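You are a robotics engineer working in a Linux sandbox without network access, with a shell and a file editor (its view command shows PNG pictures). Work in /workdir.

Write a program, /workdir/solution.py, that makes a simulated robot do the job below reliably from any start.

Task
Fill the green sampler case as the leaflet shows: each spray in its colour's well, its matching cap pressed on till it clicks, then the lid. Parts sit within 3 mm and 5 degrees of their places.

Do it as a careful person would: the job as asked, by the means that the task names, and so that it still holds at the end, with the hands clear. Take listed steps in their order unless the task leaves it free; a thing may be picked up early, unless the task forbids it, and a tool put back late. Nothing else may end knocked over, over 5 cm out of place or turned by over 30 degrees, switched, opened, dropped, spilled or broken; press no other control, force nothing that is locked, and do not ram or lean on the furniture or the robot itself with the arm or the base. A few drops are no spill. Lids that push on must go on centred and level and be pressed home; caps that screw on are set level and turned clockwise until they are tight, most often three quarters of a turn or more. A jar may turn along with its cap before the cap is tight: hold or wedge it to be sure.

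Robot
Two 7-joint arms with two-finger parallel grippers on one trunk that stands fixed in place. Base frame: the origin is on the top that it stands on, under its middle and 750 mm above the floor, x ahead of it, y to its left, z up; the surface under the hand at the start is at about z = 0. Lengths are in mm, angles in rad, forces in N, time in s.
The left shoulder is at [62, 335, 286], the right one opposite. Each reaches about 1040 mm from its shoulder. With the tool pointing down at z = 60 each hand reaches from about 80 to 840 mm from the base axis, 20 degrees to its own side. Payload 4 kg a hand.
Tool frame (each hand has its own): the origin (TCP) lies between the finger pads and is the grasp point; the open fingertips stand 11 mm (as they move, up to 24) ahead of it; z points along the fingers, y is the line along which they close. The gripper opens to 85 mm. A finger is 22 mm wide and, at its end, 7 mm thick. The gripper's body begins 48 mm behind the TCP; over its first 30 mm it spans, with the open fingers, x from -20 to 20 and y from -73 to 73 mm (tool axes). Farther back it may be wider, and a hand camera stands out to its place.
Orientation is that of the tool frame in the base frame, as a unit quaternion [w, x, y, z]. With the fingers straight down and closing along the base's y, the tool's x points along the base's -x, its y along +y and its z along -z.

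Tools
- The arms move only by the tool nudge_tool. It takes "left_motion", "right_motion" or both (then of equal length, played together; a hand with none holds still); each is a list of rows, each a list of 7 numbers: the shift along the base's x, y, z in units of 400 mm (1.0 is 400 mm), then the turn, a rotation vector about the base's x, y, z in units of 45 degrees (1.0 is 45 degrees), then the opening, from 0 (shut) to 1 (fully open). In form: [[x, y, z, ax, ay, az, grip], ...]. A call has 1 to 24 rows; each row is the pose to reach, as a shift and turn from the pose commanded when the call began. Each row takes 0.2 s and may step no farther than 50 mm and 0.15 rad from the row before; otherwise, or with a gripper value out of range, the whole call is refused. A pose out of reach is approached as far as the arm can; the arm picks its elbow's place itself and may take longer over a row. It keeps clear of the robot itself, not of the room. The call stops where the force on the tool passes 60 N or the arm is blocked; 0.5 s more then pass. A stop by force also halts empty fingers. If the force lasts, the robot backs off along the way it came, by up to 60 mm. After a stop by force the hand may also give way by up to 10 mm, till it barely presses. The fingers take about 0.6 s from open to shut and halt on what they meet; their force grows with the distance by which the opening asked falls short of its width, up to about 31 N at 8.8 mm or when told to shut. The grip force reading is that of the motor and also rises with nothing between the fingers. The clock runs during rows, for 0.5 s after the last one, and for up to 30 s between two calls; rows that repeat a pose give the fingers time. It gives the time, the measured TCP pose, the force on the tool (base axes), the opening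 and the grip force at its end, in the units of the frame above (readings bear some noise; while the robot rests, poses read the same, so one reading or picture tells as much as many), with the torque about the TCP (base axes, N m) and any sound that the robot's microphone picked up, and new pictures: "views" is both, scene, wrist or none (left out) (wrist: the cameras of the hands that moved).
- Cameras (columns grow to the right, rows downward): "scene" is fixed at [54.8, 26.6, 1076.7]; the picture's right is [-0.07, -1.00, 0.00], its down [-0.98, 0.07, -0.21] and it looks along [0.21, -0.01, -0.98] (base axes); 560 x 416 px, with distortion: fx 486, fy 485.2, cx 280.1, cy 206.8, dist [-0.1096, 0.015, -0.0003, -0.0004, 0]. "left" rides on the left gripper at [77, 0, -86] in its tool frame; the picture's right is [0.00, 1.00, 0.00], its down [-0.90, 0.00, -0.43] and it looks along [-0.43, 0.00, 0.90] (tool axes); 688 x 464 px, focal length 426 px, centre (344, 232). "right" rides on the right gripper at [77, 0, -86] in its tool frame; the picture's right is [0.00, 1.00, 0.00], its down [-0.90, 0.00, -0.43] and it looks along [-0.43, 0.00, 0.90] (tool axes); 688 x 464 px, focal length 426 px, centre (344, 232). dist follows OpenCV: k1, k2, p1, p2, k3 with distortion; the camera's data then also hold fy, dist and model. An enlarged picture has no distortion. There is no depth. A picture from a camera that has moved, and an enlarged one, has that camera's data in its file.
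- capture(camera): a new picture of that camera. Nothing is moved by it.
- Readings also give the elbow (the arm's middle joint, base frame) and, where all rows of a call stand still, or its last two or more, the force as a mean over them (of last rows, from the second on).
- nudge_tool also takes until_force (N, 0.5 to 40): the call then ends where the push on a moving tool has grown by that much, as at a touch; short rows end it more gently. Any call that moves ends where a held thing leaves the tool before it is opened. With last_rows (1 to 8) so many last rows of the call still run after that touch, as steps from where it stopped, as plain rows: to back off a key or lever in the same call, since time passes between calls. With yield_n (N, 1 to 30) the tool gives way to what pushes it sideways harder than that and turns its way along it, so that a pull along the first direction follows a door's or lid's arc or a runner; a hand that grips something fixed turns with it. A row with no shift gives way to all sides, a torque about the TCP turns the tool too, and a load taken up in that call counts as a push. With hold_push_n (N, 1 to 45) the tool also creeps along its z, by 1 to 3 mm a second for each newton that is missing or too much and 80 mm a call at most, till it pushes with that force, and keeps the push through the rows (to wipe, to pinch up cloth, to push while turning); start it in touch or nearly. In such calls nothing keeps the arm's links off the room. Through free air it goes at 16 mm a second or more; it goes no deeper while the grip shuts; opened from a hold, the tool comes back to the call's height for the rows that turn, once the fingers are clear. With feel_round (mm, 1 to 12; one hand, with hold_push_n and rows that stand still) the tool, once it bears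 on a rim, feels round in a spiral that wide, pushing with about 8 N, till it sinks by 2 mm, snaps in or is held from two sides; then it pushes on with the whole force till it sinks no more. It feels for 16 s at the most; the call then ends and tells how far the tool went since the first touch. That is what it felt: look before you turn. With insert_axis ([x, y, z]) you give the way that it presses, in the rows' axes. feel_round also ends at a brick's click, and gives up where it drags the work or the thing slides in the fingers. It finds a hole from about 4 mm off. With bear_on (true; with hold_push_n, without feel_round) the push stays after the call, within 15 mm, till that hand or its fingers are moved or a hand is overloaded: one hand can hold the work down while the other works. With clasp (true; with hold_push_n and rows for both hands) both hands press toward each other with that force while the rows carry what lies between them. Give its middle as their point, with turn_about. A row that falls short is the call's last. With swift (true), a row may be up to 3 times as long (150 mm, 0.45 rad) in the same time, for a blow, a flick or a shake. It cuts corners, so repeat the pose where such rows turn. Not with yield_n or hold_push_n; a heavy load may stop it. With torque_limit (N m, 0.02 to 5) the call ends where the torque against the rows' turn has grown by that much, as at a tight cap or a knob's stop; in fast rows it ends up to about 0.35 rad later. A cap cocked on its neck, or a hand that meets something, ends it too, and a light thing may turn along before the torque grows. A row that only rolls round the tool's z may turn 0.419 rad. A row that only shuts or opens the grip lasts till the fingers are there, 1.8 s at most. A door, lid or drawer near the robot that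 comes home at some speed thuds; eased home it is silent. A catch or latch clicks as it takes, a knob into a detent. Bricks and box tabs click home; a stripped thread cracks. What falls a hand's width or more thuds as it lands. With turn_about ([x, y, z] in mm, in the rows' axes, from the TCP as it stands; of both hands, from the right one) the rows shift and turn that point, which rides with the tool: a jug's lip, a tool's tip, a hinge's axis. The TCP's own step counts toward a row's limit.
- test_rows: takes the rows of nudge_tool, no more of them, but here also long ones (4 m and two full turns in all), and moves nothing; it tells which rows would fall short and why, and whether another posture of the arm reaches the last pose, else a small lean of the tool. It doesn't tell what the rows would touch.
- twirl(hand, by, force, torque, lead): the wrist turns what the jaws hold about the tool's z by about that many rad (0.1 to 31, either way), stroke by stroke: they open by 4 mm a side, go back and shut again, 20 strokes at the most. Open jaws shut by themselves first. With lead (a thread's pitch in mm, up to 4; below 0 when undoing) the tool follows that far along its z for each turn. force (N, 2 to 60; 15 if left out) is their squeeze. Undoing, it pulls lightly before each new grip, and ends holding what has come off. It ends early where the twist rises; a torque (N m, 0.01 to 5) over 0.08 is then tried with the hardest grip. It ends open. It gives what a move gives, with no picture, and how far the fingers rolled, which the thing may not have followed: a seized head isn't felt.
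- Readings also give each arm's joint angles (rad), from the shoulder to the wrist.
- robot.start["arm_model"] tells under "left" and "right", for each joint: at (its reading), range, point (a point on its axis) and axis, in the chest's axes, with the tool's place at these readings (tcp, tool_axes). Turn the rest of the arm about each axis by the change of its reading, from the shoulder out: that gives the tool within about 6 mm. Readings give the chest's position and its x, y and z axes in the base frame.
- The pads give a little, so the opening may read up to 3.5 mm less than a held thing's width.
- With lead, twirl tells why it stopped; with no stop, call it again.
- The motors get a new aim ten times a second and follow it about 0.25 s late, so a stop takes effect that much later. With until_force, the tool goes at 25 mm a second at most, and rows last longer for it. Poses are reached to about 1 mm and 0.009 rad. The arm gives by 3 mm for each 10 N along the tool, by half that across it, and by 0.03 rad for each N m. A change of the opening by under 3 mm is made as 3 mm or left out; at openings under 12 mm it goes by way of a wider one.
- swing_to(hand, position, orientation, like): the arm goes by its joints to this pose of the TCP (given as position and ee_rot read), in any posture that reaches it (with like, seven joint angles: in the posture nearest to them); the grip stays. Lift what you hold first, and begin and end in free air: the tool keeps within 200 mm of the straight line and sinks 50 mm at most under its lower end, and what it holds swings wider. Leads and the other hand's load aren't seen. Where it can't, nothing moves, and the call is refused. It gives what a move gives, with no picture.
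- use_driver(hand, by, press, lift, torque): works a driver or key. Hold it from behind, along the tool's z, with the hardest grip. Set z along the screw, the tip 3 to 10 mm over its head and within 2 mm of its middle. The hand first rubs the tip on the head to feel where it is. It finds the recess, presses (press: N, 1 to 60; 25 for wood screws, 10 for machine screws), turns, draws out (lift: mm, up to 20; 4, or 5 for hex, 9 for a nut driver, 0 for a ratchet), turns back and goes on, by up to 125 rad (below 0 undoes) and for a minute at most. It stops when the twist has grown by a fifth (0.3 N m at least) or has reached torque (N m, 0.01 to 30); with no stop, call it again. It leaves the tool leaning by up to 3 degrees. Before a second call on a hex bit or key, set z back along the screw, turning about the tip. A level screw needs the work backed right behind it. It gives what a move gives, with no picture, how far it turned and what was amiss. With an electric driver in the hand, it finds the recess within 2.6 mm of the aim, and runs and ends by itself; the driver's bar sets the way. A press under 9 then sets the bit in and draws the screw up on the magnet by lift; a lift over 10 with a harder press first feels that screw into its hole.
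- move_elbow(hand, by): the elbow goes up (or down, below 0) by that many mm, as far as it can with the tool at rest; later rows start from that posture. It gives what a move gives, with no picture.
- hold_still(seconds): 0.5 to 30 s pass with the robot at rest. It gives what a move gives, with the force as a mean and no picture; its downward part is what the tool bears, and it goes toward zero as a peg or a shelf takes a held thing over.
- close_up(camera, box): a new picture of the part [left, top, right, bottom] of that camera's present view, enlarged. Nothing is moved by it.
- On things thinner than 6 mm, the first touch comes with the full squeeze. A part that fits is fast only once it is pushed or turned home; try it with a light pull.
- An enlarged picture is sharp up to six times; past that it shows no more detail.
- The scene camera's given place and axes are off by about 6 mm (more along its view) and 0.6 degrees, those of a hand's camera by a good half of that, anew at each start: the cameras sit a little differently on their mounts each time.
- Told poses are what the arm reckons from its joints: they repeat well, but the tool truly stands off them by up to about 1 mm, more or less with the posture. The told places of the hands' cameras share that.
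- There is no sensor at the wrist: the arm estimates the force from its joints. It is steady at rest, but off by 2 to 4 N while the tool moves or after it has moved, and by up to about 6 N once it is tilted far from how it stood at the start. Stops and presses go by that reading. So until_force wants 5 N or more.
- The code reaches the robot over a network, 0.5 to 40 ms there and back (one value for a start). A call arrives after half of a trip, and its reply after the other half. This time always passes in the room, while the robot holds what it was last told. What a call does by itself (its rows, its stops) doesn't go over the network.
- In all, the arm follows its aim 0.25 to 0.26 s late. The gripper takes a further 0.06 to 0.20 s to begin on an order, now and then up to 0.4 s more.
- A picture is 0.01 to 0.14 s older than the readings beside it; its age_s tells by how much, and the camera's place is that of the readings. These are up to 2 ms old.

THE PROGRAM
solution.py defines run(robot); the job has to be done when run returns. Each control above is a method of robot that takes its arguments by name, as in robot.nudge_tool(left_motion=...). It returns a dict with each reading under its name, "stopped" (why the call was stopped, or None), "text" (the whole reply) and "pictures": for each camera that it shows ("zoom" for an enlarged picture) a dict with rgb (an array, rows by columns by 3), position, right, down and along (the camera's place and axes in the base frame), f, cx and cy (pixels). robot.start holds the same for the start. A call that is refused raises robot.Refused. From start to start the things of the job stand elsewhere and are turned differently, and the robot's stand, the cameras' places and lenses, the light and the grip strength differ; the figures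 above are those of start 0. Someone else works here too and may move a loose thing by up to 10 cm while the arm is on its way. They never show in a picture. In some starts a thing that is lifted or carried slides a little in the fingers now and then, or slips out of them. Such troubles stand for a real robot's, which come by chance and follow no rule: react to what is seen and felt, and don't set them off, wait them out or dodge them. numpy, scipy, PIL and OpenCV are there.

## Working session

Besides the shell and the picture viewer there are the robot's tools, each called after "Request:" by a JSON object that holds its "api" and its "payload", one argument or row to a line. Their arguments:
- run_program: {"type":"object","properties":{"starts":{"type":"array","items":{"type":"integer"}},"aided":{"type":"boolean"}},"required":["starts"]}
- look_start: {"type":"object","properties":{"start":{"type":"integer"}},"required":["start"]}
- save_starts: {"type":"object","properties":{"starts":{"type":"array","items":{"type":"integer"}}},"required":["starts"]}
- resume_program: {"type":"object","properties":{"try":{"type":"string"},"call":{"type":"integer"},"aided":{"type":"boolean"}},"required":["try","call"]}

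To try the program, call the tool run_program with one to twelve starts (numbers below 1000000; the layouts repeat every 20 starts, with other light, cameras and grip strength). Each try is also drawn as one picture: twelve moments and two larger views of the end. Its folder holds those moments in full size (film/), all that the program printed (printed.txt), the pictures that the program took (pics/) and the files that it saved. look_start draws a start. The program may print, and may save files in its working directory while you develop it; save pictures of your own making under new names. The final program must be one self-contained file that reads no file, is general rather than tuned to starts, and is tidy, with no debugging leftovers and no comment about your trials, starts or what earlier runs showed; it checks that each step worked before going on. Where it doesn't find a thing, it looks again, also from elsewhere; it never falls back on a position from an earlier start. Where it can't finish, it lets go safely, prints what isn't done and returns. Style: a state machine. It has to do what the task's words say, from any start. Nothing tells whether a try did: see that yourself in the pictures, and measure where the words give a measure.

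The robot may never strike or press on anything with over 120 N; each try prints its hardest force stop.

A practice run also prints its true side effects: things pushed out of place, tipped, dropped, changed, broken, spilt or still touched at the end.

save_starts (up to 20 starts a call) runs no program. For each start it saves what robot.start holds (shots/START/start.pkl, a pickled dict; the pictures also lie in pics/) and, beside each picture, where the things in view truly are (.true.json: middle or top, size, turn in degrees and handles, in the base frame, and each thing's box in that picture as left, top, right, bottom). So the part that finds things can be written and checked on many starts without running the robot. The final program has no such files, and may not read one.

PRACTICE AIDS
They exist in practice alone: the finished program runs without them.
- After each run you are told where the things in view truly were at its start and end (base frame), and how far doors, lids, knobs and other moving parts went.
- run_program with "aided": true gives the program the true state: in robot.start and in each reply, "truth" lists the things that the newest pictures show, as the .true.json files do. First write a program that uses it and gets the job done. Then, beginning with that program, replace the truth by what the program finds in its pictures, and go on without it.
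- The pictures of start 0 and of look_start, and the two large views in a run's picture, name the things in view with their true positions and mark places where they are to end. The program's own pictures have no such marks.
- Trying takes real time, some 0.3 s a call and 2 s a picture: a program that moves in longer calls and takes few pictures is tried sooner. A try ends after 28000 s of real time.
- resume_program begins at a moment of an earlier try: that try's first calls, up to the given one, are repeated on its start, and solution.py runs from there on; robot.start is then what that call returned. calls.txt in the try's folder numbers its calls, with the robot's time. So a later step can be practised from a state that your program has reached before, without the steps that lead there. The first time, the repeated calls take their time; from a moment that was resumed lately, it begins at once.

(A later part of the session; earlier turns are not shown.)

```bash
cd /workdir && cat src/i_job.py
```

```text
# --------------------------------------------------------------------------- the job

State = enum.Enum("State", "SURVEY CHOOSE SEARCH INSPECT PICK SET_DOWN PLACE VERIFY RECOVER REVIEW FINISH GIVE_UP END")


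class Job:
    """The state machine: each state is the method of its name and returns the next state."""

    STATIONS = ((350, 210, 390, 0, 25), (380, 210, 310), (330, 210, 310, 55, -8))
    PATIENCE = 14  # troubles within one step before the job is given up
    ASIDE = ((0, 0), (0, 0), (0.8, 0), (-0.8, 0), (0, 0.8), (0, -0.8))  # where one try after the other aims

    def __init__(self, robot):
        self.link, self.scene = Link(robot), Scene()
        self.arms = [Arm(self.link, "left"), Arm(self.link, "right")]
        self.planner, scene = Planner(self.scene, self.arms), self.scene
        self.steps = ([InsertStep(scene, scene.insert, scene.case)]
                      + [SprayStep(scene, spray, scene.insert) for spray in scene.sprays]
                      + [CapStep(scene, cap, spray) for cap, spray in zip(scene.caps, scene.sprays)]
                      + [LidStep(scene, scene.lid, scene.insert)])
        self.step, self.arm, self.rest = self.steps[0], self.arms[0], None
        self.troubles, self.misses, self.touched = 0, 0, False

    def run(self, state=State.SURVEY):
        while state is not State.END:
            try:
                state = getattr(self, state.name.lower())()
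            except Trouble as trouble:
                print(f"Trouble: {trouble}.")
                self.troubles += 1
                self.planner.doubt = 0.4 * (self.troubles - 1)
                state = State.RECOVER
            if self.troubles > self.PATIENCE and state is not State.END:
                state = State.GIVE_UP

    # ---- what the states share

    def other(self, arm):
        return self.arms[arm is self.arms[0]]

    def world(self, arm):
        """All that an arm keeps clear of on its way."""
        other = self.other(arm)
        unknown = [LOOSE] if self.scene.leaflet.seen else [LOOSE, BACK]
        return self.scene.obstacles() + [TABLE] + unknown + other.model.solids(other.joints)

    def go(self, arm, target, purpose=None):
        """Takes an arm to a pose; if it fails, that pose, or the one it was to lead to, is shunned."""
        try:
            arm.travel(target, self.world(arm))
        except Trouble:
            self.planner.shunned.append((arm, target if purpose is None else purpose))
            raise

    def go_above(self, target):
        self.go(self.arm, self.arm.hover(target, self.scene.ground()), target)

    def descend(self, target, short):
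        """Goes straight down till just short of a pose; if something is in the way, that pose is shunned."""
        if self.arm.feel(moved(target, short * Z), 8):
            self.planner.shunned.append((self.arm, target))
            self.touched = True
            raise Trouble(f"the {self.arm.name} hand was stopped on its way down")

    def park(self, arm):
        if norm(arm.pose[:3, 3] - arm.parking[:3, 3]) > 10:
            self.go(arm, arm.parking)

    def engage(self, arm):
        """Makes this the working arm, with the other one out of its way."""
        self.park(self.other(arm))
        self.arm = arm

    def sight(self, thing):
        view = self.arm.look(thing.place, thing.size.max() + 25).among(self.scene.screens(thing))
        return view.among([self.arm.held.solid(self.arm.load)]) if self.arm.held else view

    def confirm(self, thing, views, slack=None):
        if not self.scene.see(thing, views, slack=slack):
            self.scene.lose(thing)
            raise Trouble(f"the {thing.name} is not where it was")

    def locate(self, fixture, views):
        frame, _ = fixture.find(views, None)
        if frame is None:
            raise Trouble(f"the {fixture.name} is not to be seen")
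        self.scene.move(fixture, frame)

    def take_camera(self, *wanted):
        """Takes a camera to a lookout, if one is in reach; an arm that holds something does the looking itself."""
        choice = self.planner.lookout([self.arm] + [self.other(self.arm)] * (not self.arm.held), *wanted)
        if choice:
            self.engage(choice[0])
            self.go(*choice)
        return bool(choice)

    def overview(self, point):
        """A wide picture from above a point, in a list, if one can be had; with no point, from where the hand is."""
        if point is not None and not self.take_camera(point * (1, 1, 0), [330 * Z] + cone(330, 20)):
            return []
        return [self.arm.look().without([self.arm.held.solid(self.arm.load)] if self.arm.held else [])]

    def look_at(self, thing, above, *choices):
        """An enlarged picture of a thing above some height, from the first choice of offsets that shows it well."""
        corners, screens = thing.solid().corners(), self.scene.screens(thing)
        corners = corners[corners[:, 2] > above]

        def hidden(offset):
            return np.any([solid.blocks(corners, thing.place + offset) for solid in screens], 0).mean()

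        for most, offsets in itertools.product((0, 0.12, 0.3, 0.6), choices):
            if self.take_camera(thing.place, [offset for offset in offsets if hidden(offset) <= most]):
                return self.sight(thing)
        return None

    def study(self, thing, views, choices):
        """Adds a close look to these views, if one can be had, and finds the thing anew in them."""
        view = self.look_at(thing, 0, *choices)
        if view:
            views = views + [view]
            frame, _ = thing.find(views, self.scene.board)
            thing.frame = thing.frame if frame is None else frame
            self.confirm(thing, views)
        return views

    def measure_grip(self):
        """Measures the held thing in the fingers; says whether it was seen there."""
        arm, thing = self.arm, self.arm.held
        if not self.step.is_held(arm):
            raise Trouble(f"the {thing.name} is not in the fingers")
        view = arm.look(arm.load[:3, 3], thing.size.max() + 20).among(self.scene.solids())
        grip = thing.in_hand(arm.grip, view.from_tool(), arm.gap)
        arm.grip = arm.grip if grip is None else grip
        return grip is not None

    def check_grip(self):
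        if not self.measure_grip():
            self.misses += 2
            raise Trouble(f"the {self.arm.held.name} sits badly in the fingers")

    def let_go(self):
        arm, thing = self.arm, self.arm.held
        opening = arm.width + RELEASE
        thing.frame, thing.seen, arm.held = arm.load, True, None
        arm.set_opening(opening)
        arm.lift_clear(self.scene.ground())

    # ---- the states

    def survey(self):
        """Calibrates both cameras and finds the board, the leaflet and all parts that are in sight."""
        scene, order = self.scene, sorted(self.arms, key=lambda arm: arm.side * arm.pose[1, 3])
        shots = {arm: [(arm.snap(), arm.pose)] for arm in order}
        for arm in order:
            arm.opening = OPEN
            arm.line(raised(arm.aim, 350), settle=0)
        for place, arm in itertools.product(self.STATIONS, order):
            self.go(arm, moved(station(arm, *place), self.planner.dice.uniform(-8, 8, 3) * min(self.troubles, 4)))
            shots[arm].append((arm.snap(), arm.pose))
        for arm in order:
            arm.calibrate(shots[arm])
        overviews = [arm.view(shots[arm][1][0]) for arm in order]
        self.locate(scene.board, overviews)
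        for arm, view in zip(order, overviews):
            arm.balance(view, scene.board)
        views = {arm: [arm.view(picture) for picture, _ in shots[arm][1:]] for arm in order}
        self.locate(scene.leaflet, [views[arm][0] for arm in order])
        for arm in order:
            arm.mount = sharpen_mount(views[arm], scene.board)
        everything = sum(views.values(), [])
        scene.board.frame = scene.board.refine(scene.board.frame, everything)[0]
        for thing in scene.parts:
            scene.seek(thing, everything)
        return State.CHOOSE

    def choose(self):
        """Decides what the first step that is not done needs next."""
        if not self.step.done and self.step.base.seen and self.step.is_home():
            self.step.conclude()
        step = next((step for step in self.steps if not step.done), None)
        if step is None:
            return State.FINISH
        if step is not self.step:
            self.step, self.troubles, self.planner.doubt, self.planner.shunned = step, 0, 0.0, []
        if not step.base.seen or not (step.thing.seen or self.arm.held):
            return State.SEARCH
        if self.arm.held:
            return State.PLACE if self.rest is None and self.misses < 4 else State.SET_DOWN
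        return State.PICK if step.thing.oriented else State.INSPECT

    def search(self):
        """Looks for the missing base or thing: from here, over its last place, then all over the table."""
        thing = self.step.thing if self.step.base.seen else self.scene.anchor(self.step.base)
        last = thing.place * (1, 1, 0)
        far = sorted(grid((170, 420, 620), (-480, -240, 0, 240, 480), (0,)), key=lambda point: norm(point - last))
        views = []
        for point in [None, last, last + 120 * Y, last - 120 * Y] + far:
            for view in self.overview(point):
                views.append(view)
                if self.scene.seek(thing, views[-3:]):
                    return State.CHOOSE
        self.troubles += self.PATIENCE // 3
        raise Trouble(f"the {thing.name} is not to be found")

    def inspect(self):
        """Looks at a cap from above, to learn how it lies, and at its ends, till it is clear which is the open one."""
        cap = self.step.thing
        views = self.study(cap, [], [cone(distance, slant, 12) for distance, slant in ((210, 17), (300, 27))])
        ends = [cap.frame[:3, 2], -cap.frame[:3, 2]]
        for _ in range(2):
            if cap.lies():
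                views = self.study(cap, views, [
                    [way for end in ends for way in cone(far, slant, 36) if unit(way * (1, 1, 0)) @ end > least]
                    for far, slant, least in ((210, 45, 0.99), (210, 35, 0.8), (300, 40, 0.6), (400, 30, 0.6))])
            if views:
                cap.orient(views[-1], 0.08 / (1 + self.troubles))
                if cap.oriented:
                    return State.CHOOSE
                ends = [end for end in ends if end @ (views[-1].eye - cap.place) < 0]
        raise Trouble(f"the open end of the {cap.name} is in doubt")

    def pick(self):
        step, thing = self.step, self.step.thing
        _, arm, thing.frame, hold, self.rest = self.planner.plan(step, self.arm)
        self.engage(arm)
        arm.opening, self.misses = thing.width(hold) + step.spare, 0
        self.go_above(thing.frame @ hold)
        self.confirm(thing, [self.sight(thing)])
        arm.line(raised(thing.frame @ hold, arm.aim[2, 3]))
        self.descend(thing.frame @ hold, 2)
        view = self.sight(thing)
        if view.reaches(thing.place[None]).all():
            self.confirm(thing, [view])
        arm.steer(thing.frame @ hold)
        arm.set_opening(step.closed)
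        grip = inv(arm.pose) @ thing.frame
        arm.held, arm.grip, thing.seen = thing, pose(inv(hold)[:3, :3], grip[:3, 3] * (1, 0, 1)), False
        arm.lift_clear(self.scene.ground())
        self.check_grip()
        return State.CHOOSE

    def set_down(self):
        """Lays the held thing on a free place, to take it anew."""
        arm, thing, planned = self.arm, self.step.thing, self.rest is not None and self.misses < 4
        rest, self.rest, self.misses = self.rest if planned else self.planner.rest(self.step, arm), None, 4
        self.troubles += 1
        self.go_above(rest @ inv(arm.grip))
        if planned:
            self.check_grip()
        self.descend(rest @ inv(arm.grip), 12)
        arm.feel(rest @ inv(arm.grip), 6, 1.5)
        self.let_go()
        thing.frame, thing.oriented = rest, planned or type(thing).oriented
        self.confirm(thing, [self.sight(thing)])
        return State.CHOOSE

    def place(self):
        """Measures the base and the grip, and seats the held thing."""
        step, arm = self.step, self.arm
        goal, cost = self.planner.goal(step, arm, inv(arm.grip))
        if not np.isfinite(cost):
            return State.SET_DOWN
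        self.misses, views = self.misses + 1, []
        for viewpoint in self.planner.viewpoints(step, arm, goal):
            self.go(arm, viewpoint, goal @ inv(arm.grip))
            views.append(self.sight(step.base))
        self.confirm(step.base, views, step.base_slack)
        goal = step.goal_like(goal)
        goal = level(goal[:3, 3], heading(goal)) @ shift(*self.ASIDE[step.tries % len(self.ASIDE)])
        self.go_above(goal @ inv(arm.grip))
        self.descend(goal @ inv(arm.grip), step.entry + 10)
        self.check_grip()
        step.tries += 1
        if not step.seat(arm, goal):
            raise Trouble(f"the {step.thing.name} did not go home")
        if not step.clicked:
            self.measure_grip()
            if not -4.5 < arm.load[2, 3] - goal[2, 3] < 3.5:
                raise Trouble(f"the {step.thing.name} did not come to rest at its height")
        self.let_go()
        return State.VERIFY

    def verify(self):
        """Looks whether the thing that was let go over its base is home."""
        step, thing = self.step, self.step.thing
        thing.seen, view = False, self.sight(thing)
        for slant in (25, 45, None):
            if view and self.scene.see(thing, [view], step.guesses(), SEATED) and step.is_home():
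                return State.CHOOSE
            view = slant and self.look_at(thing, thing.place[2], cone(150 + thing.size.max(), slant, 12))
        raise Trouble(f"the {thing.name} is not in its place")

    def recover(self):
        """Takes stock after a trouble and gets the hand into free air."""
        arm, step = self.arm, self.step
        for each in self.arms:
            each.aim = each.pose
        if not self.scene.leaflet.seen:
            return State.SURVEY
        dropped = arm.held and not step.is_held(arm)
        if dropped:
            step.thing.frame, arm.held = arm.load, None
        if not arm.held:
            arm.set_opening(max(arm.opening, step.thing.size[1] + RELEASE))
        arm.lift_clear(self.scene.ground())
        if arm.held and self.misses < 4:
            self.check_grip()
        if dropped and norm((step.thing.place - step.goals()[0][:3, 3])[:2]) < 12:
            step.thing.frame = moved(step.thing.frame, (step.goals()[0][2, 3] - step.thing.place[2]) * Z)
            return State.VERIFY
        return State.REVIEW if self.touched or self.troubles % 4 == 0 else State.CHOOSE

    def review(self):
        """Looks whether a loose thing has come into the way."""
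        scene, self.touched = self.scene, False
        for view in self.overview(self.arm.aim[:3, 3]):
            for thing in scene.parts:
                loose = thing not in scene.packed + [self.arm.held]
                if loose and not scene.see(thing, [view.among(scene.screens(thing))]):
                    scene.seek(thing, [view])
        return State.CHOOSE

    def finish(self):
        self.park(self.arm)
        print("The sampler case is filled and closed.")
        return State.END

    def give_up(self):
        """Sets down what is held, gets the hand clear and says what is left to do."""
        arm = self.arm
        arm.aim = arm.pose
        if arm.held and not self.step.is_held(arm):
            arm.held = None
        if arm.held:
            with contextlib.suppress(Trouble):
                arm.lift_clear(self.scene.ground())
                self.set_down()
        with contextlib.suppress(Trouble):
            if arm.held:
                arm.lower(arm.load[2, 3], 8, 5)
                self.let_go()
            arm.lift_clear(self.scene.ground())
            self.park(arm)
        left = [step.thing.name for step in self.steps if not step.done]
        print(f"Not in place: {', '.join(left) or 'nothing'}.")
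        return State.END


def run(robot):
    Job(robot).run()
```

```bash
cd /workdir && cat src/h_plan.py src/g_steps.py src/f_scene.py
```

```text
# --------------------------------------------------------------------------- choosing arms and poses

Plan = collections.namedtuple("Plan", "cost arm aspect hold rest")  # rest: where the thing is set down first, if at all


class Planner:
    """Chooses among the arms, holds and poses. With doubt, other choices than the best get their turn."""

    AWKWARD = 4.5  # the cost from which a detour is preferred

    def __init__(self, scene, arms):
        self.scene, self.arms = scene, arms
        self.idle = {arm: other.model.solids(other.model.posture(other.parking)[0], 15)
                     for arm, other in zip(arms, arms[::-1])}
        self.doubt, self.dice = 0.0, np.random.default_rng(0)
        self.shunned = []  # arms and tool poses that have led to trouble

    def rate(self, arm, frames, gap, obstacles, closed=None):
        """How awkward and tight each pose is, or inf; where the fingers close, the way down to it counts too."""
        frames, shut = np.reshape(frames, (-1, 4, 4)), hand_balls(closed or gap)
        balls, obstacles = np.vstack([hand_balls(gap), shut]), obstacles + self.idle[arm]
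        shut[:, 3] += 8 * (shut[:, 3] > 5)
        balls[:, 3] += 4 * (balls[:, 3] >= 10)
        floors = [TABLE, Solid(self.scene.board.frame, self.scene.board.size + (6, 6, 0))]
        room = np.where(clearance(np.vstack([balls, shut]), frames, floors) > -0.8, np.inf, 0)
        for z in (0, 8, 20, 40, 70):
            left = room > 1.5
            room[left] = np.minimum(room[left], clearance(balls, shift(z=z) @ frames[left], obstacles))
        costs = np.full(len(frames), np.inf)
        for i in np.flatnonzero(room > 1.5):
            joints, cost = arm.model.posture(frames[i])
            way_up = between(frames[i], moved(frames[i], (110 if closed else 10) * Z))
            if (np.isfinite(cost) and arm.model.trace(joints, way_up)
                    and clearance(arm.model.link_balls(joints), np.eye(4), obstacles + [TABLE])[0] > 15):
                failures = sum(other is arm and norm(difference(frame, frames[i]) * (1, 1, 1, 60, 60, 60)) < 25
                               for other, frame in self.shunned)
                costs[i] = cost + 3 / room[i] + self.AWKWARD * failures
        return costs + np.maximum(-arm.side * frames[:, 1, 3], 0) / 400 + self.doubt * self.dice.random(len(frames))

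    def taking(self, step, arm, frames, hold):
        width = step.thing.width(np.reshape(hold, (-1, 4, 4))[0])
        return self.rate(arm, frames @ hold, width + step.spare, self.scene.obstacles(step.thing), width)

    def goal(self, step, arm, hold):
        """The best of a step's goals for this hold, and its cost."""
        goals, width, obstacles = step.goals(), step.thing.width(hold), self.scene.obstacles(step.thing, step.base)
        costs = self.rate(arm, np.array(goals) @ hold, width + RELEASE / 3, obstacles, width)
        return goals[np.argmin(costs)], costs.min()

    def takes(self, step, options):
        """For options (arm, hold, cost), the plans that can take the thing where it lies."""
        aspects, plans = np.array(step.thing.aspects()), []
        for (arm, _), alike in itertools.groupby(options, lambda option: (option[0], step.thing.width(option[1]))):
            _, holds, extras = zip(*alike)
            costs = self.taking(step, arm, aspects, np.array(holds)[:, None]).reshape(len(holds), -1)
            plans += [Plan(extra + row.min(), arm, aspects[np.argmin(row)], hold, None)
                      for hold, extra, row in zip(holds, extras, costs)]
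        return sorted((plan for plan in plans if np.isfinite(plan.cost)), key=lambda plan: plan.cost)

    def plan(self, step, working):
        """How to take a step's thing: to its place, else to a rest from which it can go there, else into the open."""
        def options(holds):
            return [(arm, hold, cost + 0.3 * (arm is not working)) for arm in self.arms for hold, cost in holds]

        placing = [(arm, hold, cost + self.goal(step, arm, hold)[1]) for arm, hold, cost in options(step.holds())]
        placing = [option for option in placing if np.isfinite(option[2])]
        if not placing:
            raise Trouble(f"no hand reaches the place of the {step.thing.name}")
        direct = self.takes(step, placing)
        if direct and direct[0].cost < min(option[2] for option in placing) + self.AWKWARD:
            return direct[0]
        batches = self.scene.rests(step.thing, step.base.place)
        for holds, dearest, stranded in ((step.handling_holds, self.AWKWARD, np.inf), (step.clearing_holds, np.inf, 9)):
            plans = [plan for plan in self.takes(step, options(holds())) if plan.cost < dearest]
            for rests, plan in itertools.product(batches, plans[:8]):
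                costs = self.taking(step, plan.arm, rests, plan.hold)
                rests, costs = rests[np.isfinite(costs)], costs[np.isfinite(costs)]
                onward = [cost + self.taking(step, arm, rests, hold) for arm, hold, cost in placing]
                costs += np.minimum(np.min(onward, 0), stranded)
                if np.isfinite(costs).any():
                    return plan._replace(rest=rests[np.argmin(costs)])
        if not direct:
            raise Trouble(f"no hand can take the {step.thing.name}")
        return direct[0]

    def rest(self, step, arm):
        """A free place where the arm can set down what it holds, as it holds it; at worst a little above one."""
        for height, rests in itertools.product((0, 4, 8, 14), self.scene.rests(step.thing, arm.load[:3, 3])):
            rests = shift(z=height) @ rests
            costs = self.taking(step, arm, rests, inv(arm.grip))
            if np.isfinite(costs).any():
                return rests[np.argmin(costs)]
        raise Trouble(f"there is no place to set the {step.thing.name} down")

    def viewpoints(self, step, arm, goal):
        """Poses from which the arm that holds a step's thing can look at the base."""
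        ground = self.scene.ground()
        hover = arm.hover(goal @ inv(arm.grip), ground)
        frames = np.array([arm.hover(moved(hover @ shift(x, y), up * Z), ground) for x, y, up in step.viewpoints])
        free = np.isfinite(self.rate(arm, frames, arm.gap, self.scene.obstacles()))
        free &= clearance(arm.balls(), frames, self.scene.obstacles()) > 10
        return list(frames[free][:step.looks]) or [hover]

    def lookout(self, arms, point, offsets):
        """An arm and a pose whose camera looks at a point from one of the offsets; the first arm is preferred."""
        aims = [along(point + offset, -offset) @ spin for offset in offsets for spin in spins(30)]
        options = []
        for arm in arms:
            frames = np.reshape(aims, (-1, 4, 4)) @ inv(arm.mount)
            costs = self.rate(arm, frames, OPEN, self.scene.obstacles() + [LOOSE]) + 0.3 * (arm is not arms[0])
            costs += [angle(frame[:3, 2], -Z) / 40 + norm(difference(arm.pose, frame)[3:]) / 4 for frame in frames]
            options += [(cost, arm, frame) for cost, frame in zip(costs, frames) if np.isfinite(cost)]
        return min(options, key=lambda option: option[0])[1:] if options else None


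# --------------------------------------------------------------------------- the steps

RELEASE = 6.0  # how much wider than a thing the fingers open to let it go
SEATED = (3, 3, 3, 3, 3, 3)  # how far a thing may be off when it is looked for on its base


def from_above(z, gap):
    """The tool's pose in a standing thing's frame, with the fingertips at that height."""
    return shift(0, 0, z + fingertip(gap)) @ DOWN


def slanted(thing, lean, camera_up, end):
    """The tool's pose in the frame of a round thing, leaning from its z toward its x.

    The pads reach down its z as far as the given end, and stop short of the far side.
    """
    frame = turn(Y, lean) @ DOWN @ turn(Z, 180 if camera_up else 0)
    corners = apply(frame, grid((-11, 11), (0,), (fingertip(thing.size[0]),)))
    return shift(1.3 - thing.size[0] / 2 - corners[:, 0].min(), 0, end - corners[:, 2].min()) @ frame


def endwise(thing, lean, aside, height):
    """The tool's pose for taking a round thing by its ends, with the fingertips that far short of its axis."""
    return turn(Z, lean) @ turn(Y, 90) @ shift(0, aside, height + fingertip(thing.size[2])) @ DOWN @ turn(Z, 90)


def tilt(pivot, pitch, roll=0):
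    return shift(*pivot) @ turn(Y, pitch) @ turn(X, roll) @ inv(shift(*pivot))


def either_way(holds):
    """The holds on a round thing, and the same with its ends swapped."""
    return [(flip @ hold, cost) for hold, cost in holds for flip in (np.eye(4), turn(X, 180))]


class Step:
    """Takes one thing to its place on a base.

    A hold is the tool's pose in the thing's frame; each comes with a cost.
    """

    spare = 9.0             # how much wider than the thing the fingers open to take it
    closed = 0.0            # the opening that is asked while it is held
    viewpoints = ((0, 0, 0), (0, 0, 30))  # from where the base can be looked at: along the tool's x and y, and up
    looks = 1               # how many of them are used
    entry = 0.0             # how far above its goal the thing first meets the base
    base_slack, clicked = None, False

    def __init__(self, scene, thing, base):
        self.scene, self.thing, self.base, self.done, self.tries = scene, thing, base, False, 0

    def handling_holds(self):
        """Holds that serve to set the thing down so that it can be taken to its place."""
        return self.holds()

    def clearing_holds(self):
        """Holds that serve to get the thing out of a tight spot: leaning, or nearer to one of its ends."""
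        return [(shift(x) @ hold @ shift(z=-3) @ turn(Y, lean), abs(lean) / 30 + abs(x) / 30)
                for hold, _ in self.holds() for x in (0, 35, -35, 68, -68) for lean in (0, 15, -15, 30, -30, 45, -45)]

    def is_held(self, arm):
        return max(self.closed + 1.5, 10) < arm.gap < arm.width + 3

    def lead(self, arm, goal, pivot, stages, force):
        """Leads the thing through stages (shift from the goal, pitch and roll about a pivot).

        Says whether it got through them all without meeting anything.
        """
        way = [goal @ shift(x, y, z) @ tilt(pivot, pitch, roll) @ inv(arm.grip) for x, y, z, pitch, roll in stages]
        way = through([arm.aim] + way, stride=1.5, degrees=1.5)
        return not arm.follow(way, settle=1, free=False, until_force=force)["stopped"]

    def aim(self, arm, goal):
        """Brings the thing's lower end exactly over its place."""
        target = moved(goal, (self.entry + 3.5) * Z) @ inv(arm.grip)
        arm.steer(target, apply(arm.grip, -self.thing.size[2] / 2 * Z))

    def guesses(self):
        """Where the thing may be after it was let go over its base."""
        return [self.thing.frame, self.goal_like(self.thing.frame)]

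    def goal_like(self, frame):
        return min(self.goals(), key=lambda goal: angle(goal[:3, 0], frame[:3, 0]))

    def is_home(self):
        off = self.thing.place - self.goals()[0][:3, 3]
        return self.thing.seen and angle(self.thing.frame[:3, 2], Z) < 4.5 and abs(off[2]) < 2.2 and norm(off[:2]) < 12

    def conclude(self):
        self.done = True
        self.scene.packed.append(self.thing)


class InsertStep(Step):
    """The foam is squeezed narrow; one end dips into the case and pushes it into line."""

    spare, closed, entry, looks = 28.0, 24.0, 29.0, 2
    viewpoints = ((30, 85, 35), (30, -85, 35), (30, 65, 70), (30, -65, 70))

    def holds(self):
        return [(spin @ from_above(9.5, 43), 0.0) for spin in spins(180)]

    def goals(self):
        return [self.base.frame @ shift(z=10) @ spin for spin in spins(180)]

    def seat(self, arm, goal):
        stages = ((-3, 0, 33, 3.5, 0), (-3, 0, 23.5, 3.5, 0), (1.5, 0, 23.5, 3.5, 0),
                  (3, 0, 23.5, 0, 0), (3, 0, 20, 0, 0))
        return self.lead(arm, goal, (85.4, 0, -23), stages, 8) and arm.lower(28, 9, 2.5)

    def conclude(self):
        """From now on the case is found by the insert, which hides it."""
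        super().conclude()
        self.base.frame = level(self.thing.place - 10 * Z, heading(self.thing.frame))


class SprayStep(Step):
    entry = 26.0

    def holds(self):
        leaning = [(slanted(self.thing, lean, camera_up, -4), lean / 30 + 0.8 * (not camera_up))
                   for lean in (15, 30, 45) for camera_up in (True, False)]
        return [(from_above(-4, 16), 0.0)] + leaning

    def handling_holds(self):
        return [(slanted(self.thing, 90, camera_up, -15), 0.0) for camera_up in (True, False)] + self.holds()

    def clearing_holds(self):
        return either_way((slanted(self.thing, lean, camera_up, end), abs(end + 13) / 20)
                          for lean in (0, 20, 50, 70, 90) for camera_up in (True, False) for end in (-28, -13, 0))

    def goals(self):
        return [self.base.seat(self.thing.mark) @ spin for spin in spins()]

    def seat(self, arm, goal):
        self.aim(arm, goal)
        arm.lower(12, 7, 1.5)
        return arm.load[2, 3] - goal[2, 3] < self.entry - 5.5 and arm.lower(self.entry, 7, 2.5)


class CapStep(Step):
    """The cap goes over the head tilted, slides down one side of it onto the collar, and is pressed till it clicks."""

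    entry, looks, base_slack = 18.0, 2, SEATED
    viewpoints = ((0, 55, 25), (0, -55, 25), (0, 25, 45), (0, -25, 45), (0, 0, 10), (0, 0, 60))

    def holds(self):
        return ([(slanted(self.thing, lean, True, -14.5), cost) for lean, cost in ((42, 0.0), (35, 0.1), (52, 0.3))]
                + [(slanted(self.thing, lean, True, -9.5), 1.0) for lean in (25, 35)])

    def handling_holds(self):
        return either_way([(slanted(self.thing, 90, camera_up, -11), 0.0) for camera_up in (True, False)]
                          + [(slanted(self.thing, lean, True, -9.5), 1.0) for lean in (58, 50)])

    def clearing_holds(self):
        across = [(slanted(self.thing, lean, camera_up, end), abs(end + 12) / 10) for lean in (0, 25, 50, 70, 90)
                  for camera_up in (True, False) for end in (-14.5, -9.5, -4.5, -0.5)]
        by_ends = [(endwise(self.thing, lean, aside, height), 1.2 + height / 12 + abs(aside) / 10)
                   for lean in (0, 20, -20, 40, -40) for aside in (0, 5, -5) for height in (-5, -1, 2)]
        askew = [(turn(X, yaw) @ slanted(self.thing, lean, camera_up, -9.5), 4.0)
                 for yaw in (15, -15, 30, -30, 45, -45, 60, -60, 75, -75) for lean in (90, 72, 55, 38)
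                 for camera_up in (True, False)]
        return either_way(across + by_ends + (askew if self.thing.lies() else []))

    def goals(self):
        return [level(self.base.crown()[:3, 3], heading(self.scene.insert.frame)) @ spin for spin in spins(10)]

    def seat(self, arm, goal):
        pivot, clicks = (0, 0, -11), arm.link.clicks
        stages = ((0, 0, 15, -10, 0), (-2.5, 0, 12, -10, 0), (-2.5, 0, 6, -10, 0), (0, 0, 5, 0, 0), (0, 0, 1.5, 0, 0))
        self.aim(arm, goal @ tilt(pivot, -10))
        self.lead(arm, goal, pivot, stages, 7)
        if arm.load[2, 3] - goal[2, 3] < 5.6 and angle(arm.load[:3, 2], Z) < 4:
            for force in (20, 28, 36):
                if arm.link.clicks == clicks:
                    arm.lower(0.7 * force + 4, force, 1.5)
                    arm.follow([arm.pose], free=False)
        self.clicked = arm.link.clicks > clicks
        return self.clicked

    def guesses(self):
        return [moved(self.base.crown(), height * Z) for height in (0, 4, 9)]

    def is_home(self):
        return super().is_home() and self.clicked


class LidStep(Step):
    """The lid is held lightly, so that it keeps its width; one corner dips first and draws the case into line."""

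    spare, closed, entry, looks = 28.0, 46.0, 17.0, 2
    viewpoints = ((25, 100, 0), (25, -100, 0), (25, 80, 40), (25, -80, 40))

    def holds(self):
        return [(spin @ from_above(11, 50), 0.0) for spin in spins(180)]

    def goals(self):
        return [self.base.frame @ shift(z=41) @ spin for spin in spins(180)]

    def seat(self, arm, goal):
        stages = ((2.5, 2.5, 20, 3, -10), (2.5, 2.5, 11.5, 3, -10), (-1, 2.5, 11.5, 3, -10), (-2.5, 2.5, 11.5, 0, -10),
                  (-2.5, -1.5, 11.5, 0, -10), (-3, -4, 11.5, 0, 0), (-3.5, -4.5, 9, 0, 0), (-3, -4, 5, 0, 0))
        led = self.lead(arm, goal, (86, 22, -35), stages, 8)
        if led:
            arm.lower(12, 8, 1.5)  # it ends by force, or with the lid sliding up in the light grip
        return led


# --------------------------------------------------------------------------- the scene

LOOSE = Solid(shift(400, 0, 41), (800, 1400, 82))  # where a loose thing may stand unseen
BACK = Solid(shift(620, 0, 135), (340, 700, 270))  # where the leaflet may stand until it is found


class Scene:
    """All things and where they were last seen."""

    def __init__(self):
        self.board, self.leaflet, self.lid, self.case, self.insert = Board(), Leaflet(), Lid(), Case(), Insert()
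        self.sprays, self.caps = [Spray(mark) for mark in range(5)], [Cap(mark) for mark in range(5)]
        self.parts = [self.lid, self.case, self.insert] + self.sprays + self.caps
        self.packed = [self.case]  # the case and what it holds, which move as one

    def group(self, thing):
        return self.packed if thing in self.packed else [thing]

    def anchor(self, thing):
        """The part by which a thing's group is found."""
        return self.group(thing)[:2][-1]

    def known(self, *but):
        return [thing for thing in [self.leaflet] + self.parts if thing.seen and thing not in but]

    def wall(self):
        """The wall at the back of the table: at least some way behind the board, and behind every part."""
        backs = [part.solid().corners()[:, 0].max() for part in self.parts]
        return Solid(shift(max([self.board.place[0] + 400] + backs) + 100, 0, 500), (200, 4000, 2000))

    def solids(self, *but):
        return FIXTURES + self.board.solids()[1:] + [solid for thing in self.known(*but) for solid in thing.solids()]

    def obstacles(self, *but):
        return [self.wall()] + self.solids(*but)

    def screens(self, thing):
        """What may hide a thing."""
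        return [solid for solid in self.solids(thing) + [self.board.screen()] if solid.distance(thing.place) > 0]

    def ground(self):
        """What a hand has to be above to move freely."""
        return [LOOSE] + [solid for thing in self.known(self.leaflet) for solid in thing.solids()]

    def lose(self, thing):
        for member in self.group(thing):
            member.seen = False

    def move(self, thing, frame):
        """Notes a new pose; the anchor takes its group along."""
        members = self.group(thing) if thing is self.anchor(thing) else [thing]
        change = (level(frame[:3, 3], heading(frame)) if len(members) > 1 else frame) @ inv(thing.frame)
        for member in members:
            member.frame, member.seen = change @ member.frame, True

    def see(self, thing, views, guesses=None, slack=None):
        """Measures a thing near where it was, or near the guesses; says whether it is there."""
        fits = [thing.refine(guess, views, slack) for guess in guesses or [thing.frame]]
        frame, share, merit = max(fits, key=lambda found: found[2])
        there = merit > thing.enough or share > 0.6
        if there:
            self.move(thing, frame)
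        return there

    def seek(self, thing, views):
        """Looks for a thing anywhere in the views; says whether it was found."""
        others = self.known(thing, self.case if thing is self.insert else None)
        alike = [other.solid() for other in others if not other.round or other.mark == thing.mark]
        frame, _ = thing.find([view.steep().without(alike) for view in views], self.board)
        if frame is not None:
            self.move(thing, frame)
            thing.oriented = type(thing).oriented
        return frame is not None

    def rests(self, thing, near):
        """Batches of poses at free and even places where a thing may be set down, the handiest first."""
        frames = arranged(grid(range(200, 441, 40), range(-360, 401, 40), (0,)), thing.attitudes())
        outline = grid(np.linspace(-1, 1, 9), (-1, 0, 1), np.linspace(-1, 1, 5)) * (thing.size / 2 + 12)
        floors = self.board.floor(outline @ frames[:, :3, :3].transpose(0, 2, 1) + frames[:, None, :3, 3])
        frames[:, 2, 3] += floors[:, 0]
        lost = [part.solid() for part in self.parts if not part.seen and part is not thing]
        room = clearance(thing.solid(np.eye(4)).balls(), frames, self.obstacles(thing) + lost)
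        fit_for_use = (np.ptp(floors, axis=1) == 0) & (room > 25)
        cost = np.where(fit_for_use, norm(frames[:, :3, 3] - near, axis=1) - 4 * room, np.inf)
        frames = frames[np.argsort(cost)[:np.isfinite(cost).sum()]]
        return [frames[i:i + 120] for i in range(0, len(frames), 120)]
```

```bash
cd /workdir && ls runs/061_start166 runs/061_start166/film; ls runs/061_start166/pics | tail -60 | tr '\n' ' '; cat L.sh; cat x_debug.py; cat build.sh
```

```text
runs/061_start166:
calls.txt
film
film.png
pics
printed.txt
solution.py

runs/061_start166/film:
00_0s.png
01_84s.png
02_112s.png
03_166s.png
04_230s.png
05_288s.png
06_413s.png
07_516s.png
08_710s.png
09_980s.png
10_1088s.png
11_1227s.png
372_zoom.json 372_zoom.png 375_zoom.json 375_zoom.png 385_zoom.json 385_zoom.png 387_zoom.json 387_zoom.png 390_zoom.json 390_zoom.png 396_zoom.json 396_zoom.png 400_zoom.json 400_zoom.png 404_zoom.json 404_zoom.png 407_zoom.json 407_zoom.png 411_zoom.json 411_zoom.png 414_zoom.json 414_zoom.png 424_zoom.json 424_zoom.png 429_zoom.json 429_zoom.png 438_zoom.json 438_zoom.png 452_zoom.json 452_zoom.png 462_zoom.json 462_zoom.png 471_right.json 471_right.png 474_zoom.json 474_zoom.png 483_zoom.json 483_zoom.png 493_zoom.json 493_zoom.png 502_zoom.json 502_zoom.png 517_right.json 517_right.png 520_zoom.json 520_zoom.png 530_zoom.json 530_zoom.png 541_zoom.json 541_zoom.png 551_zoom.json 551_zoom.png 562_right.json 562_right.png 564_zoom.json 564_zoom.png 575_zoom.json 575_zoom.png 586_zoom.json 586_zoom.png #!/bin/sh
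awk -v a=$3 -v b=$4 '$1>=a && $1<=b' runs/$1_start$2/log.txt | cut -c1-${5:-140}; echo

import pickle,time as _time
np.set_printoptions(precision=1,suppress=True,linewidth=170)
K=np.array((1,1,1,57.3,57.3,57.3)); KEPT=[]; JOB=[]; T0=_time.time()
def note(*a):
    t=JOB[0].link.readings['time'] if JOB else 0
    open('log.txt','a').write(f'{t:.0f} '+' '.join(f'{x:.2f}' if isinstance(x,float) else str(x) for x in a)+'\n')
def print(*a): note('PRINT',*a)
def keep(tag,view,shape,frame):
    im=view.rgb[...,::-1].clip(0,255).astype(np.uint8).copy()
    raw=cv2.imencode('.jpg',im,[1,96])[1]
    e=shape(apply(inv(frame),view.eye))
    im[view.hidden>0]=(im[view.hidden>0]*0.7+np.array([40,0,40])).astype(np.uint8)
    P=apply(frame,e[:,:3])
    for (u,v),ok in zip(view.project(P),view.reaches(P)):
        if abs(u)<1e4 and abs(v)<1e4: cv2.circle(im,(int(round(u*16)),int(round(v*16))),10,(0,0,255) if ok else (255,128,0),-1,cv2.LINE_AA,4)
    n=f'k{len(KEPT):03d}_{tag}'; KEPT.append(n)
    cv2.imwrite(n+'.jpg',im)
    d={k:x for k,x in vars(view).items() if k not in('tints','rgb','blockers','hidden')}
    pickle.dump(dict(d,png=cv2.imencode('.png',view.hidden)[1],jpg=raw,frame=frame,blocks=[(s.frame,2*s.half,s.round) for s in view.blockers]),open(n+'.pkl','wb'))
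    return n[:4]
TRUTH={}; NCALL=[0]
def true_of(thing):
    w=thing.name.split()
    for n,p in TRUTH.items():
        if all(x in n for x in w) and (('cap' in n)==('cap' in w)): return p
def terr(thing,frame):
    p=true_of(thing); return '' if p is None else f'err {frame[:3,3]-p}'
def wrap(cls,name):
    old=getattr(cls,name)
    def deco(f): setattr(cls,name,lambda *a,**k: f(old,*a,**k))
    return deco
@wrap(Link,'call')
def _(old,self,control,**k):
    try: r=old(self,control,**k)
    except Trouble as e: note('REFUSED',str(e)[:70],np.round(self.readings[k.get('hand','left')+'_joint angles'],2).tolist(),np.round(k.get('like',0),2).tolist()); raise
    NCALL[0]+=1
    if r.get('truth'):
        TRUTH.clear()
        for t in r['truth']:
            if 'centre' in t: TRUTH[t['name']]=np.array(t['centre'],float)
    if r.get('heard'): note('heard',r['heard'])
    if r.get('stopped') and 'as much as was asked' not in r['stopped']: note('STOP',r['stopped'][:110])
    return r
MERIT=[]
@wrap(Thing,'refine')
def _(old,self,*a,**k):
    r=old(self,*a,**k); MERIT.append(r); return r
@wrap(Scene,'see')
def _(old,self,thing,views,*a,**k):
    MERIT.clear(); f0=thing.frame; ok=old(self,thing,views,*a,**k); f,sh,m=max(MERIT,key=lambda r:r[2])
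    note('  see' if ok else '  UNSEEN',thing.name,sh,m,difference(f0,f)*K,terr(thing,f),*[keep('see',v,thing.edges,f) for v in views]); return ok
@wrap(Scene,'seek')
def _(old,self,thing,views):
    MERIT.clear(); ok=old(self,thing,views); m=max([r[2] for r in MERIT]+[0.])
    if len(views)<6: note('  seek',thing.name,ok,m,thing.place,terr(thing,thing.frame),keep('seek',views[-1],thing.edges,thing.frame))
    elif not ok: note('  NOT FOUND',thing.name,m)
    return ok
@wrap(Thing,'in_hand')
def _(old,self,grip,view,gap):
    g=old(self,grip,view,gap); sh=lambda e:self.held_edges(e,gap); G=grip if g is None else g
    _,s,n=fit(sh,G,[view],(.01,)*6,(0.4,))
    note('  grip' if g is not None else '  NOGRIP',s,n,difference(grip,G)*K,gap,terr(self,JOB[0].arm.pose@G),keep('grip',view,sh,G)); return g
@wrap(Cap,'orient')
def _(old,self,view,m):
    old(self,view,m); facing=self.frame if self.frame[:3,2]@(view.eye-self.place)<0 else self.frame@turn(X,180)
    note('  bore',self.bore_contrast(view,facing),self.frame[:3,2])
@wrap(Planner,'plan')
def _(old,self,step,w):
    t=_time.time(); p=old(self,step,w)
    note('  plan',p.arm.name,f'lean {angle(-p.hold[:3,2],Z):.0f}',p.cost,'' if p.rest is None else f'rest {p.rest[:3,3]} {p.rest[:3,2]}',f'cpu {_time.time()-t:.0f}'); return p
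def _seat(old,self,arm,goal):
    ok=old(self,arm,goal); off=inv(goal)@arm.load
    note('  seat',ok,untwist(off)*K,arm.reading('force')); return ok
for c in (InsertStep,SprayStep,CapStep,LidStep): wrap(c,'seat')(_seat)
@wrap(Arm,'feel')
def _(old,self,target,force,*a):
    hit=old(self,target,force,*a)
    if hit and self.held: note('  felt',force,'h',self.load[2,3]-JOB[0].step.goals()[0][2,3])
    return hit
@wrap(Arm,'travel')
def _(old,self,target,solids):
    try: return old(self,target,solids)
    except Trouble as e:
        if 'no free way' in str(e): pickle.dump(dict(name=self.name,aim=self.aim,readings={k:v for k,v in self.link.readings.items() if k!='pictures'},target=target,solids=[(s.frame,2*s.half,s.round) for s in solids],held=self.held and self.held.name,grip=self.grip),open(f'travel{int(self.link.readings["time"])}.pkl','wb'))
        raise
def snapshot(job):
    things=[job.scene.board,job.scene.leaflet]+job.scene.parts
    return dict(things={t.name:(t.frame,t.seen,t.oriented) for t in things},packed=[t.name for t in job.scene.packed],done=[(s.done,s.clicked) for s in job.steps],
      arms=[dict(gains=a.gains,mount=a.mount,told_mount=a.told_mount,opening=a.opening,grip=a.grip,held=a.held and a.held.name) for a in job.arms],arm=job.arms.index(job.arm),step=job.steps.index(job.step),rest=job.rest,misses=job.misses,
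      readings={k:v for k,v in job.link.readings.items() if k not in('pictures','truth')})
SNAPS={}

def _state(name):
    def f(old,self):
        if not JOB: JOB.append(self); pickle.dump(self.link.robot.start,open('start.pkl','wb'))
        if name!='choose': note(name.upper(),self.step.thing.name,f'#{NCALL[0]}')
        else: SNAPS[NCALL[0]]=snapshot(self); pickle.dump(SNAPS,open('snaps.pkl','wb'))
        if name in('finish','give_up'): note('real time',_time.time()-T0)
        return old(self)
    return f
for s in State:
    if s is not State.END: wrap(Job,s.name.lower())(_state(s.name.lower()))
def restore(robot,folder,call):
    d=pickle.load(open(f'/workdir/runs/{folder}/snaps.pkl','rb'))[call]; now=dict(robot.start)
    robot.start={**pickle.load(open(f'/workdir/runs/{folder}/start.pkl','rb')),**d['readings'],**{k:v for k,v in now.items() if k!='pictures'}}
    job=Job(robot); T={t.name:t for t in [job.scene.board,job.scene.leaflet]+job.scene.parts}; NCALL[0]=call
    for n,f in d['things'].items(): T[n].frame,T[n].seen,T[n].oriented=f
    job.scene.packed=[T[n] for n in d['packed']]
    for s,x in zip(job.steps,d['done']): s.done,s.clicked=x
    for a,x in zip(job.arms,d['arms']): vars(a).update(x); a.held=T.get(x['held'])
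    job.arm=job.arms[d['arm']]; job.step=job.steps[d['step']]; job.rest=d['rest']; job.misses=d['misses']
    return job
#!/bin/sh
# ./build.sh            -> solution.py with debugging;  ./build.sh final -> clean;  ./build.sh FOLDER CALL -> resume
cd /workdir; cat src/[a-z]_*.py > core.py
if [ "$1" = final ]; then cp core.py solution.py; else cat core.py x_debug.py > solution.py; fi
if [ -n "$2" ]; then printf 'def run(robot): restore(robot,"%s",%s).run(State.CHOOSE)\n' "$1" "$2" >> solution.py; fi
python3 -m py_compile core.py solution.py
```

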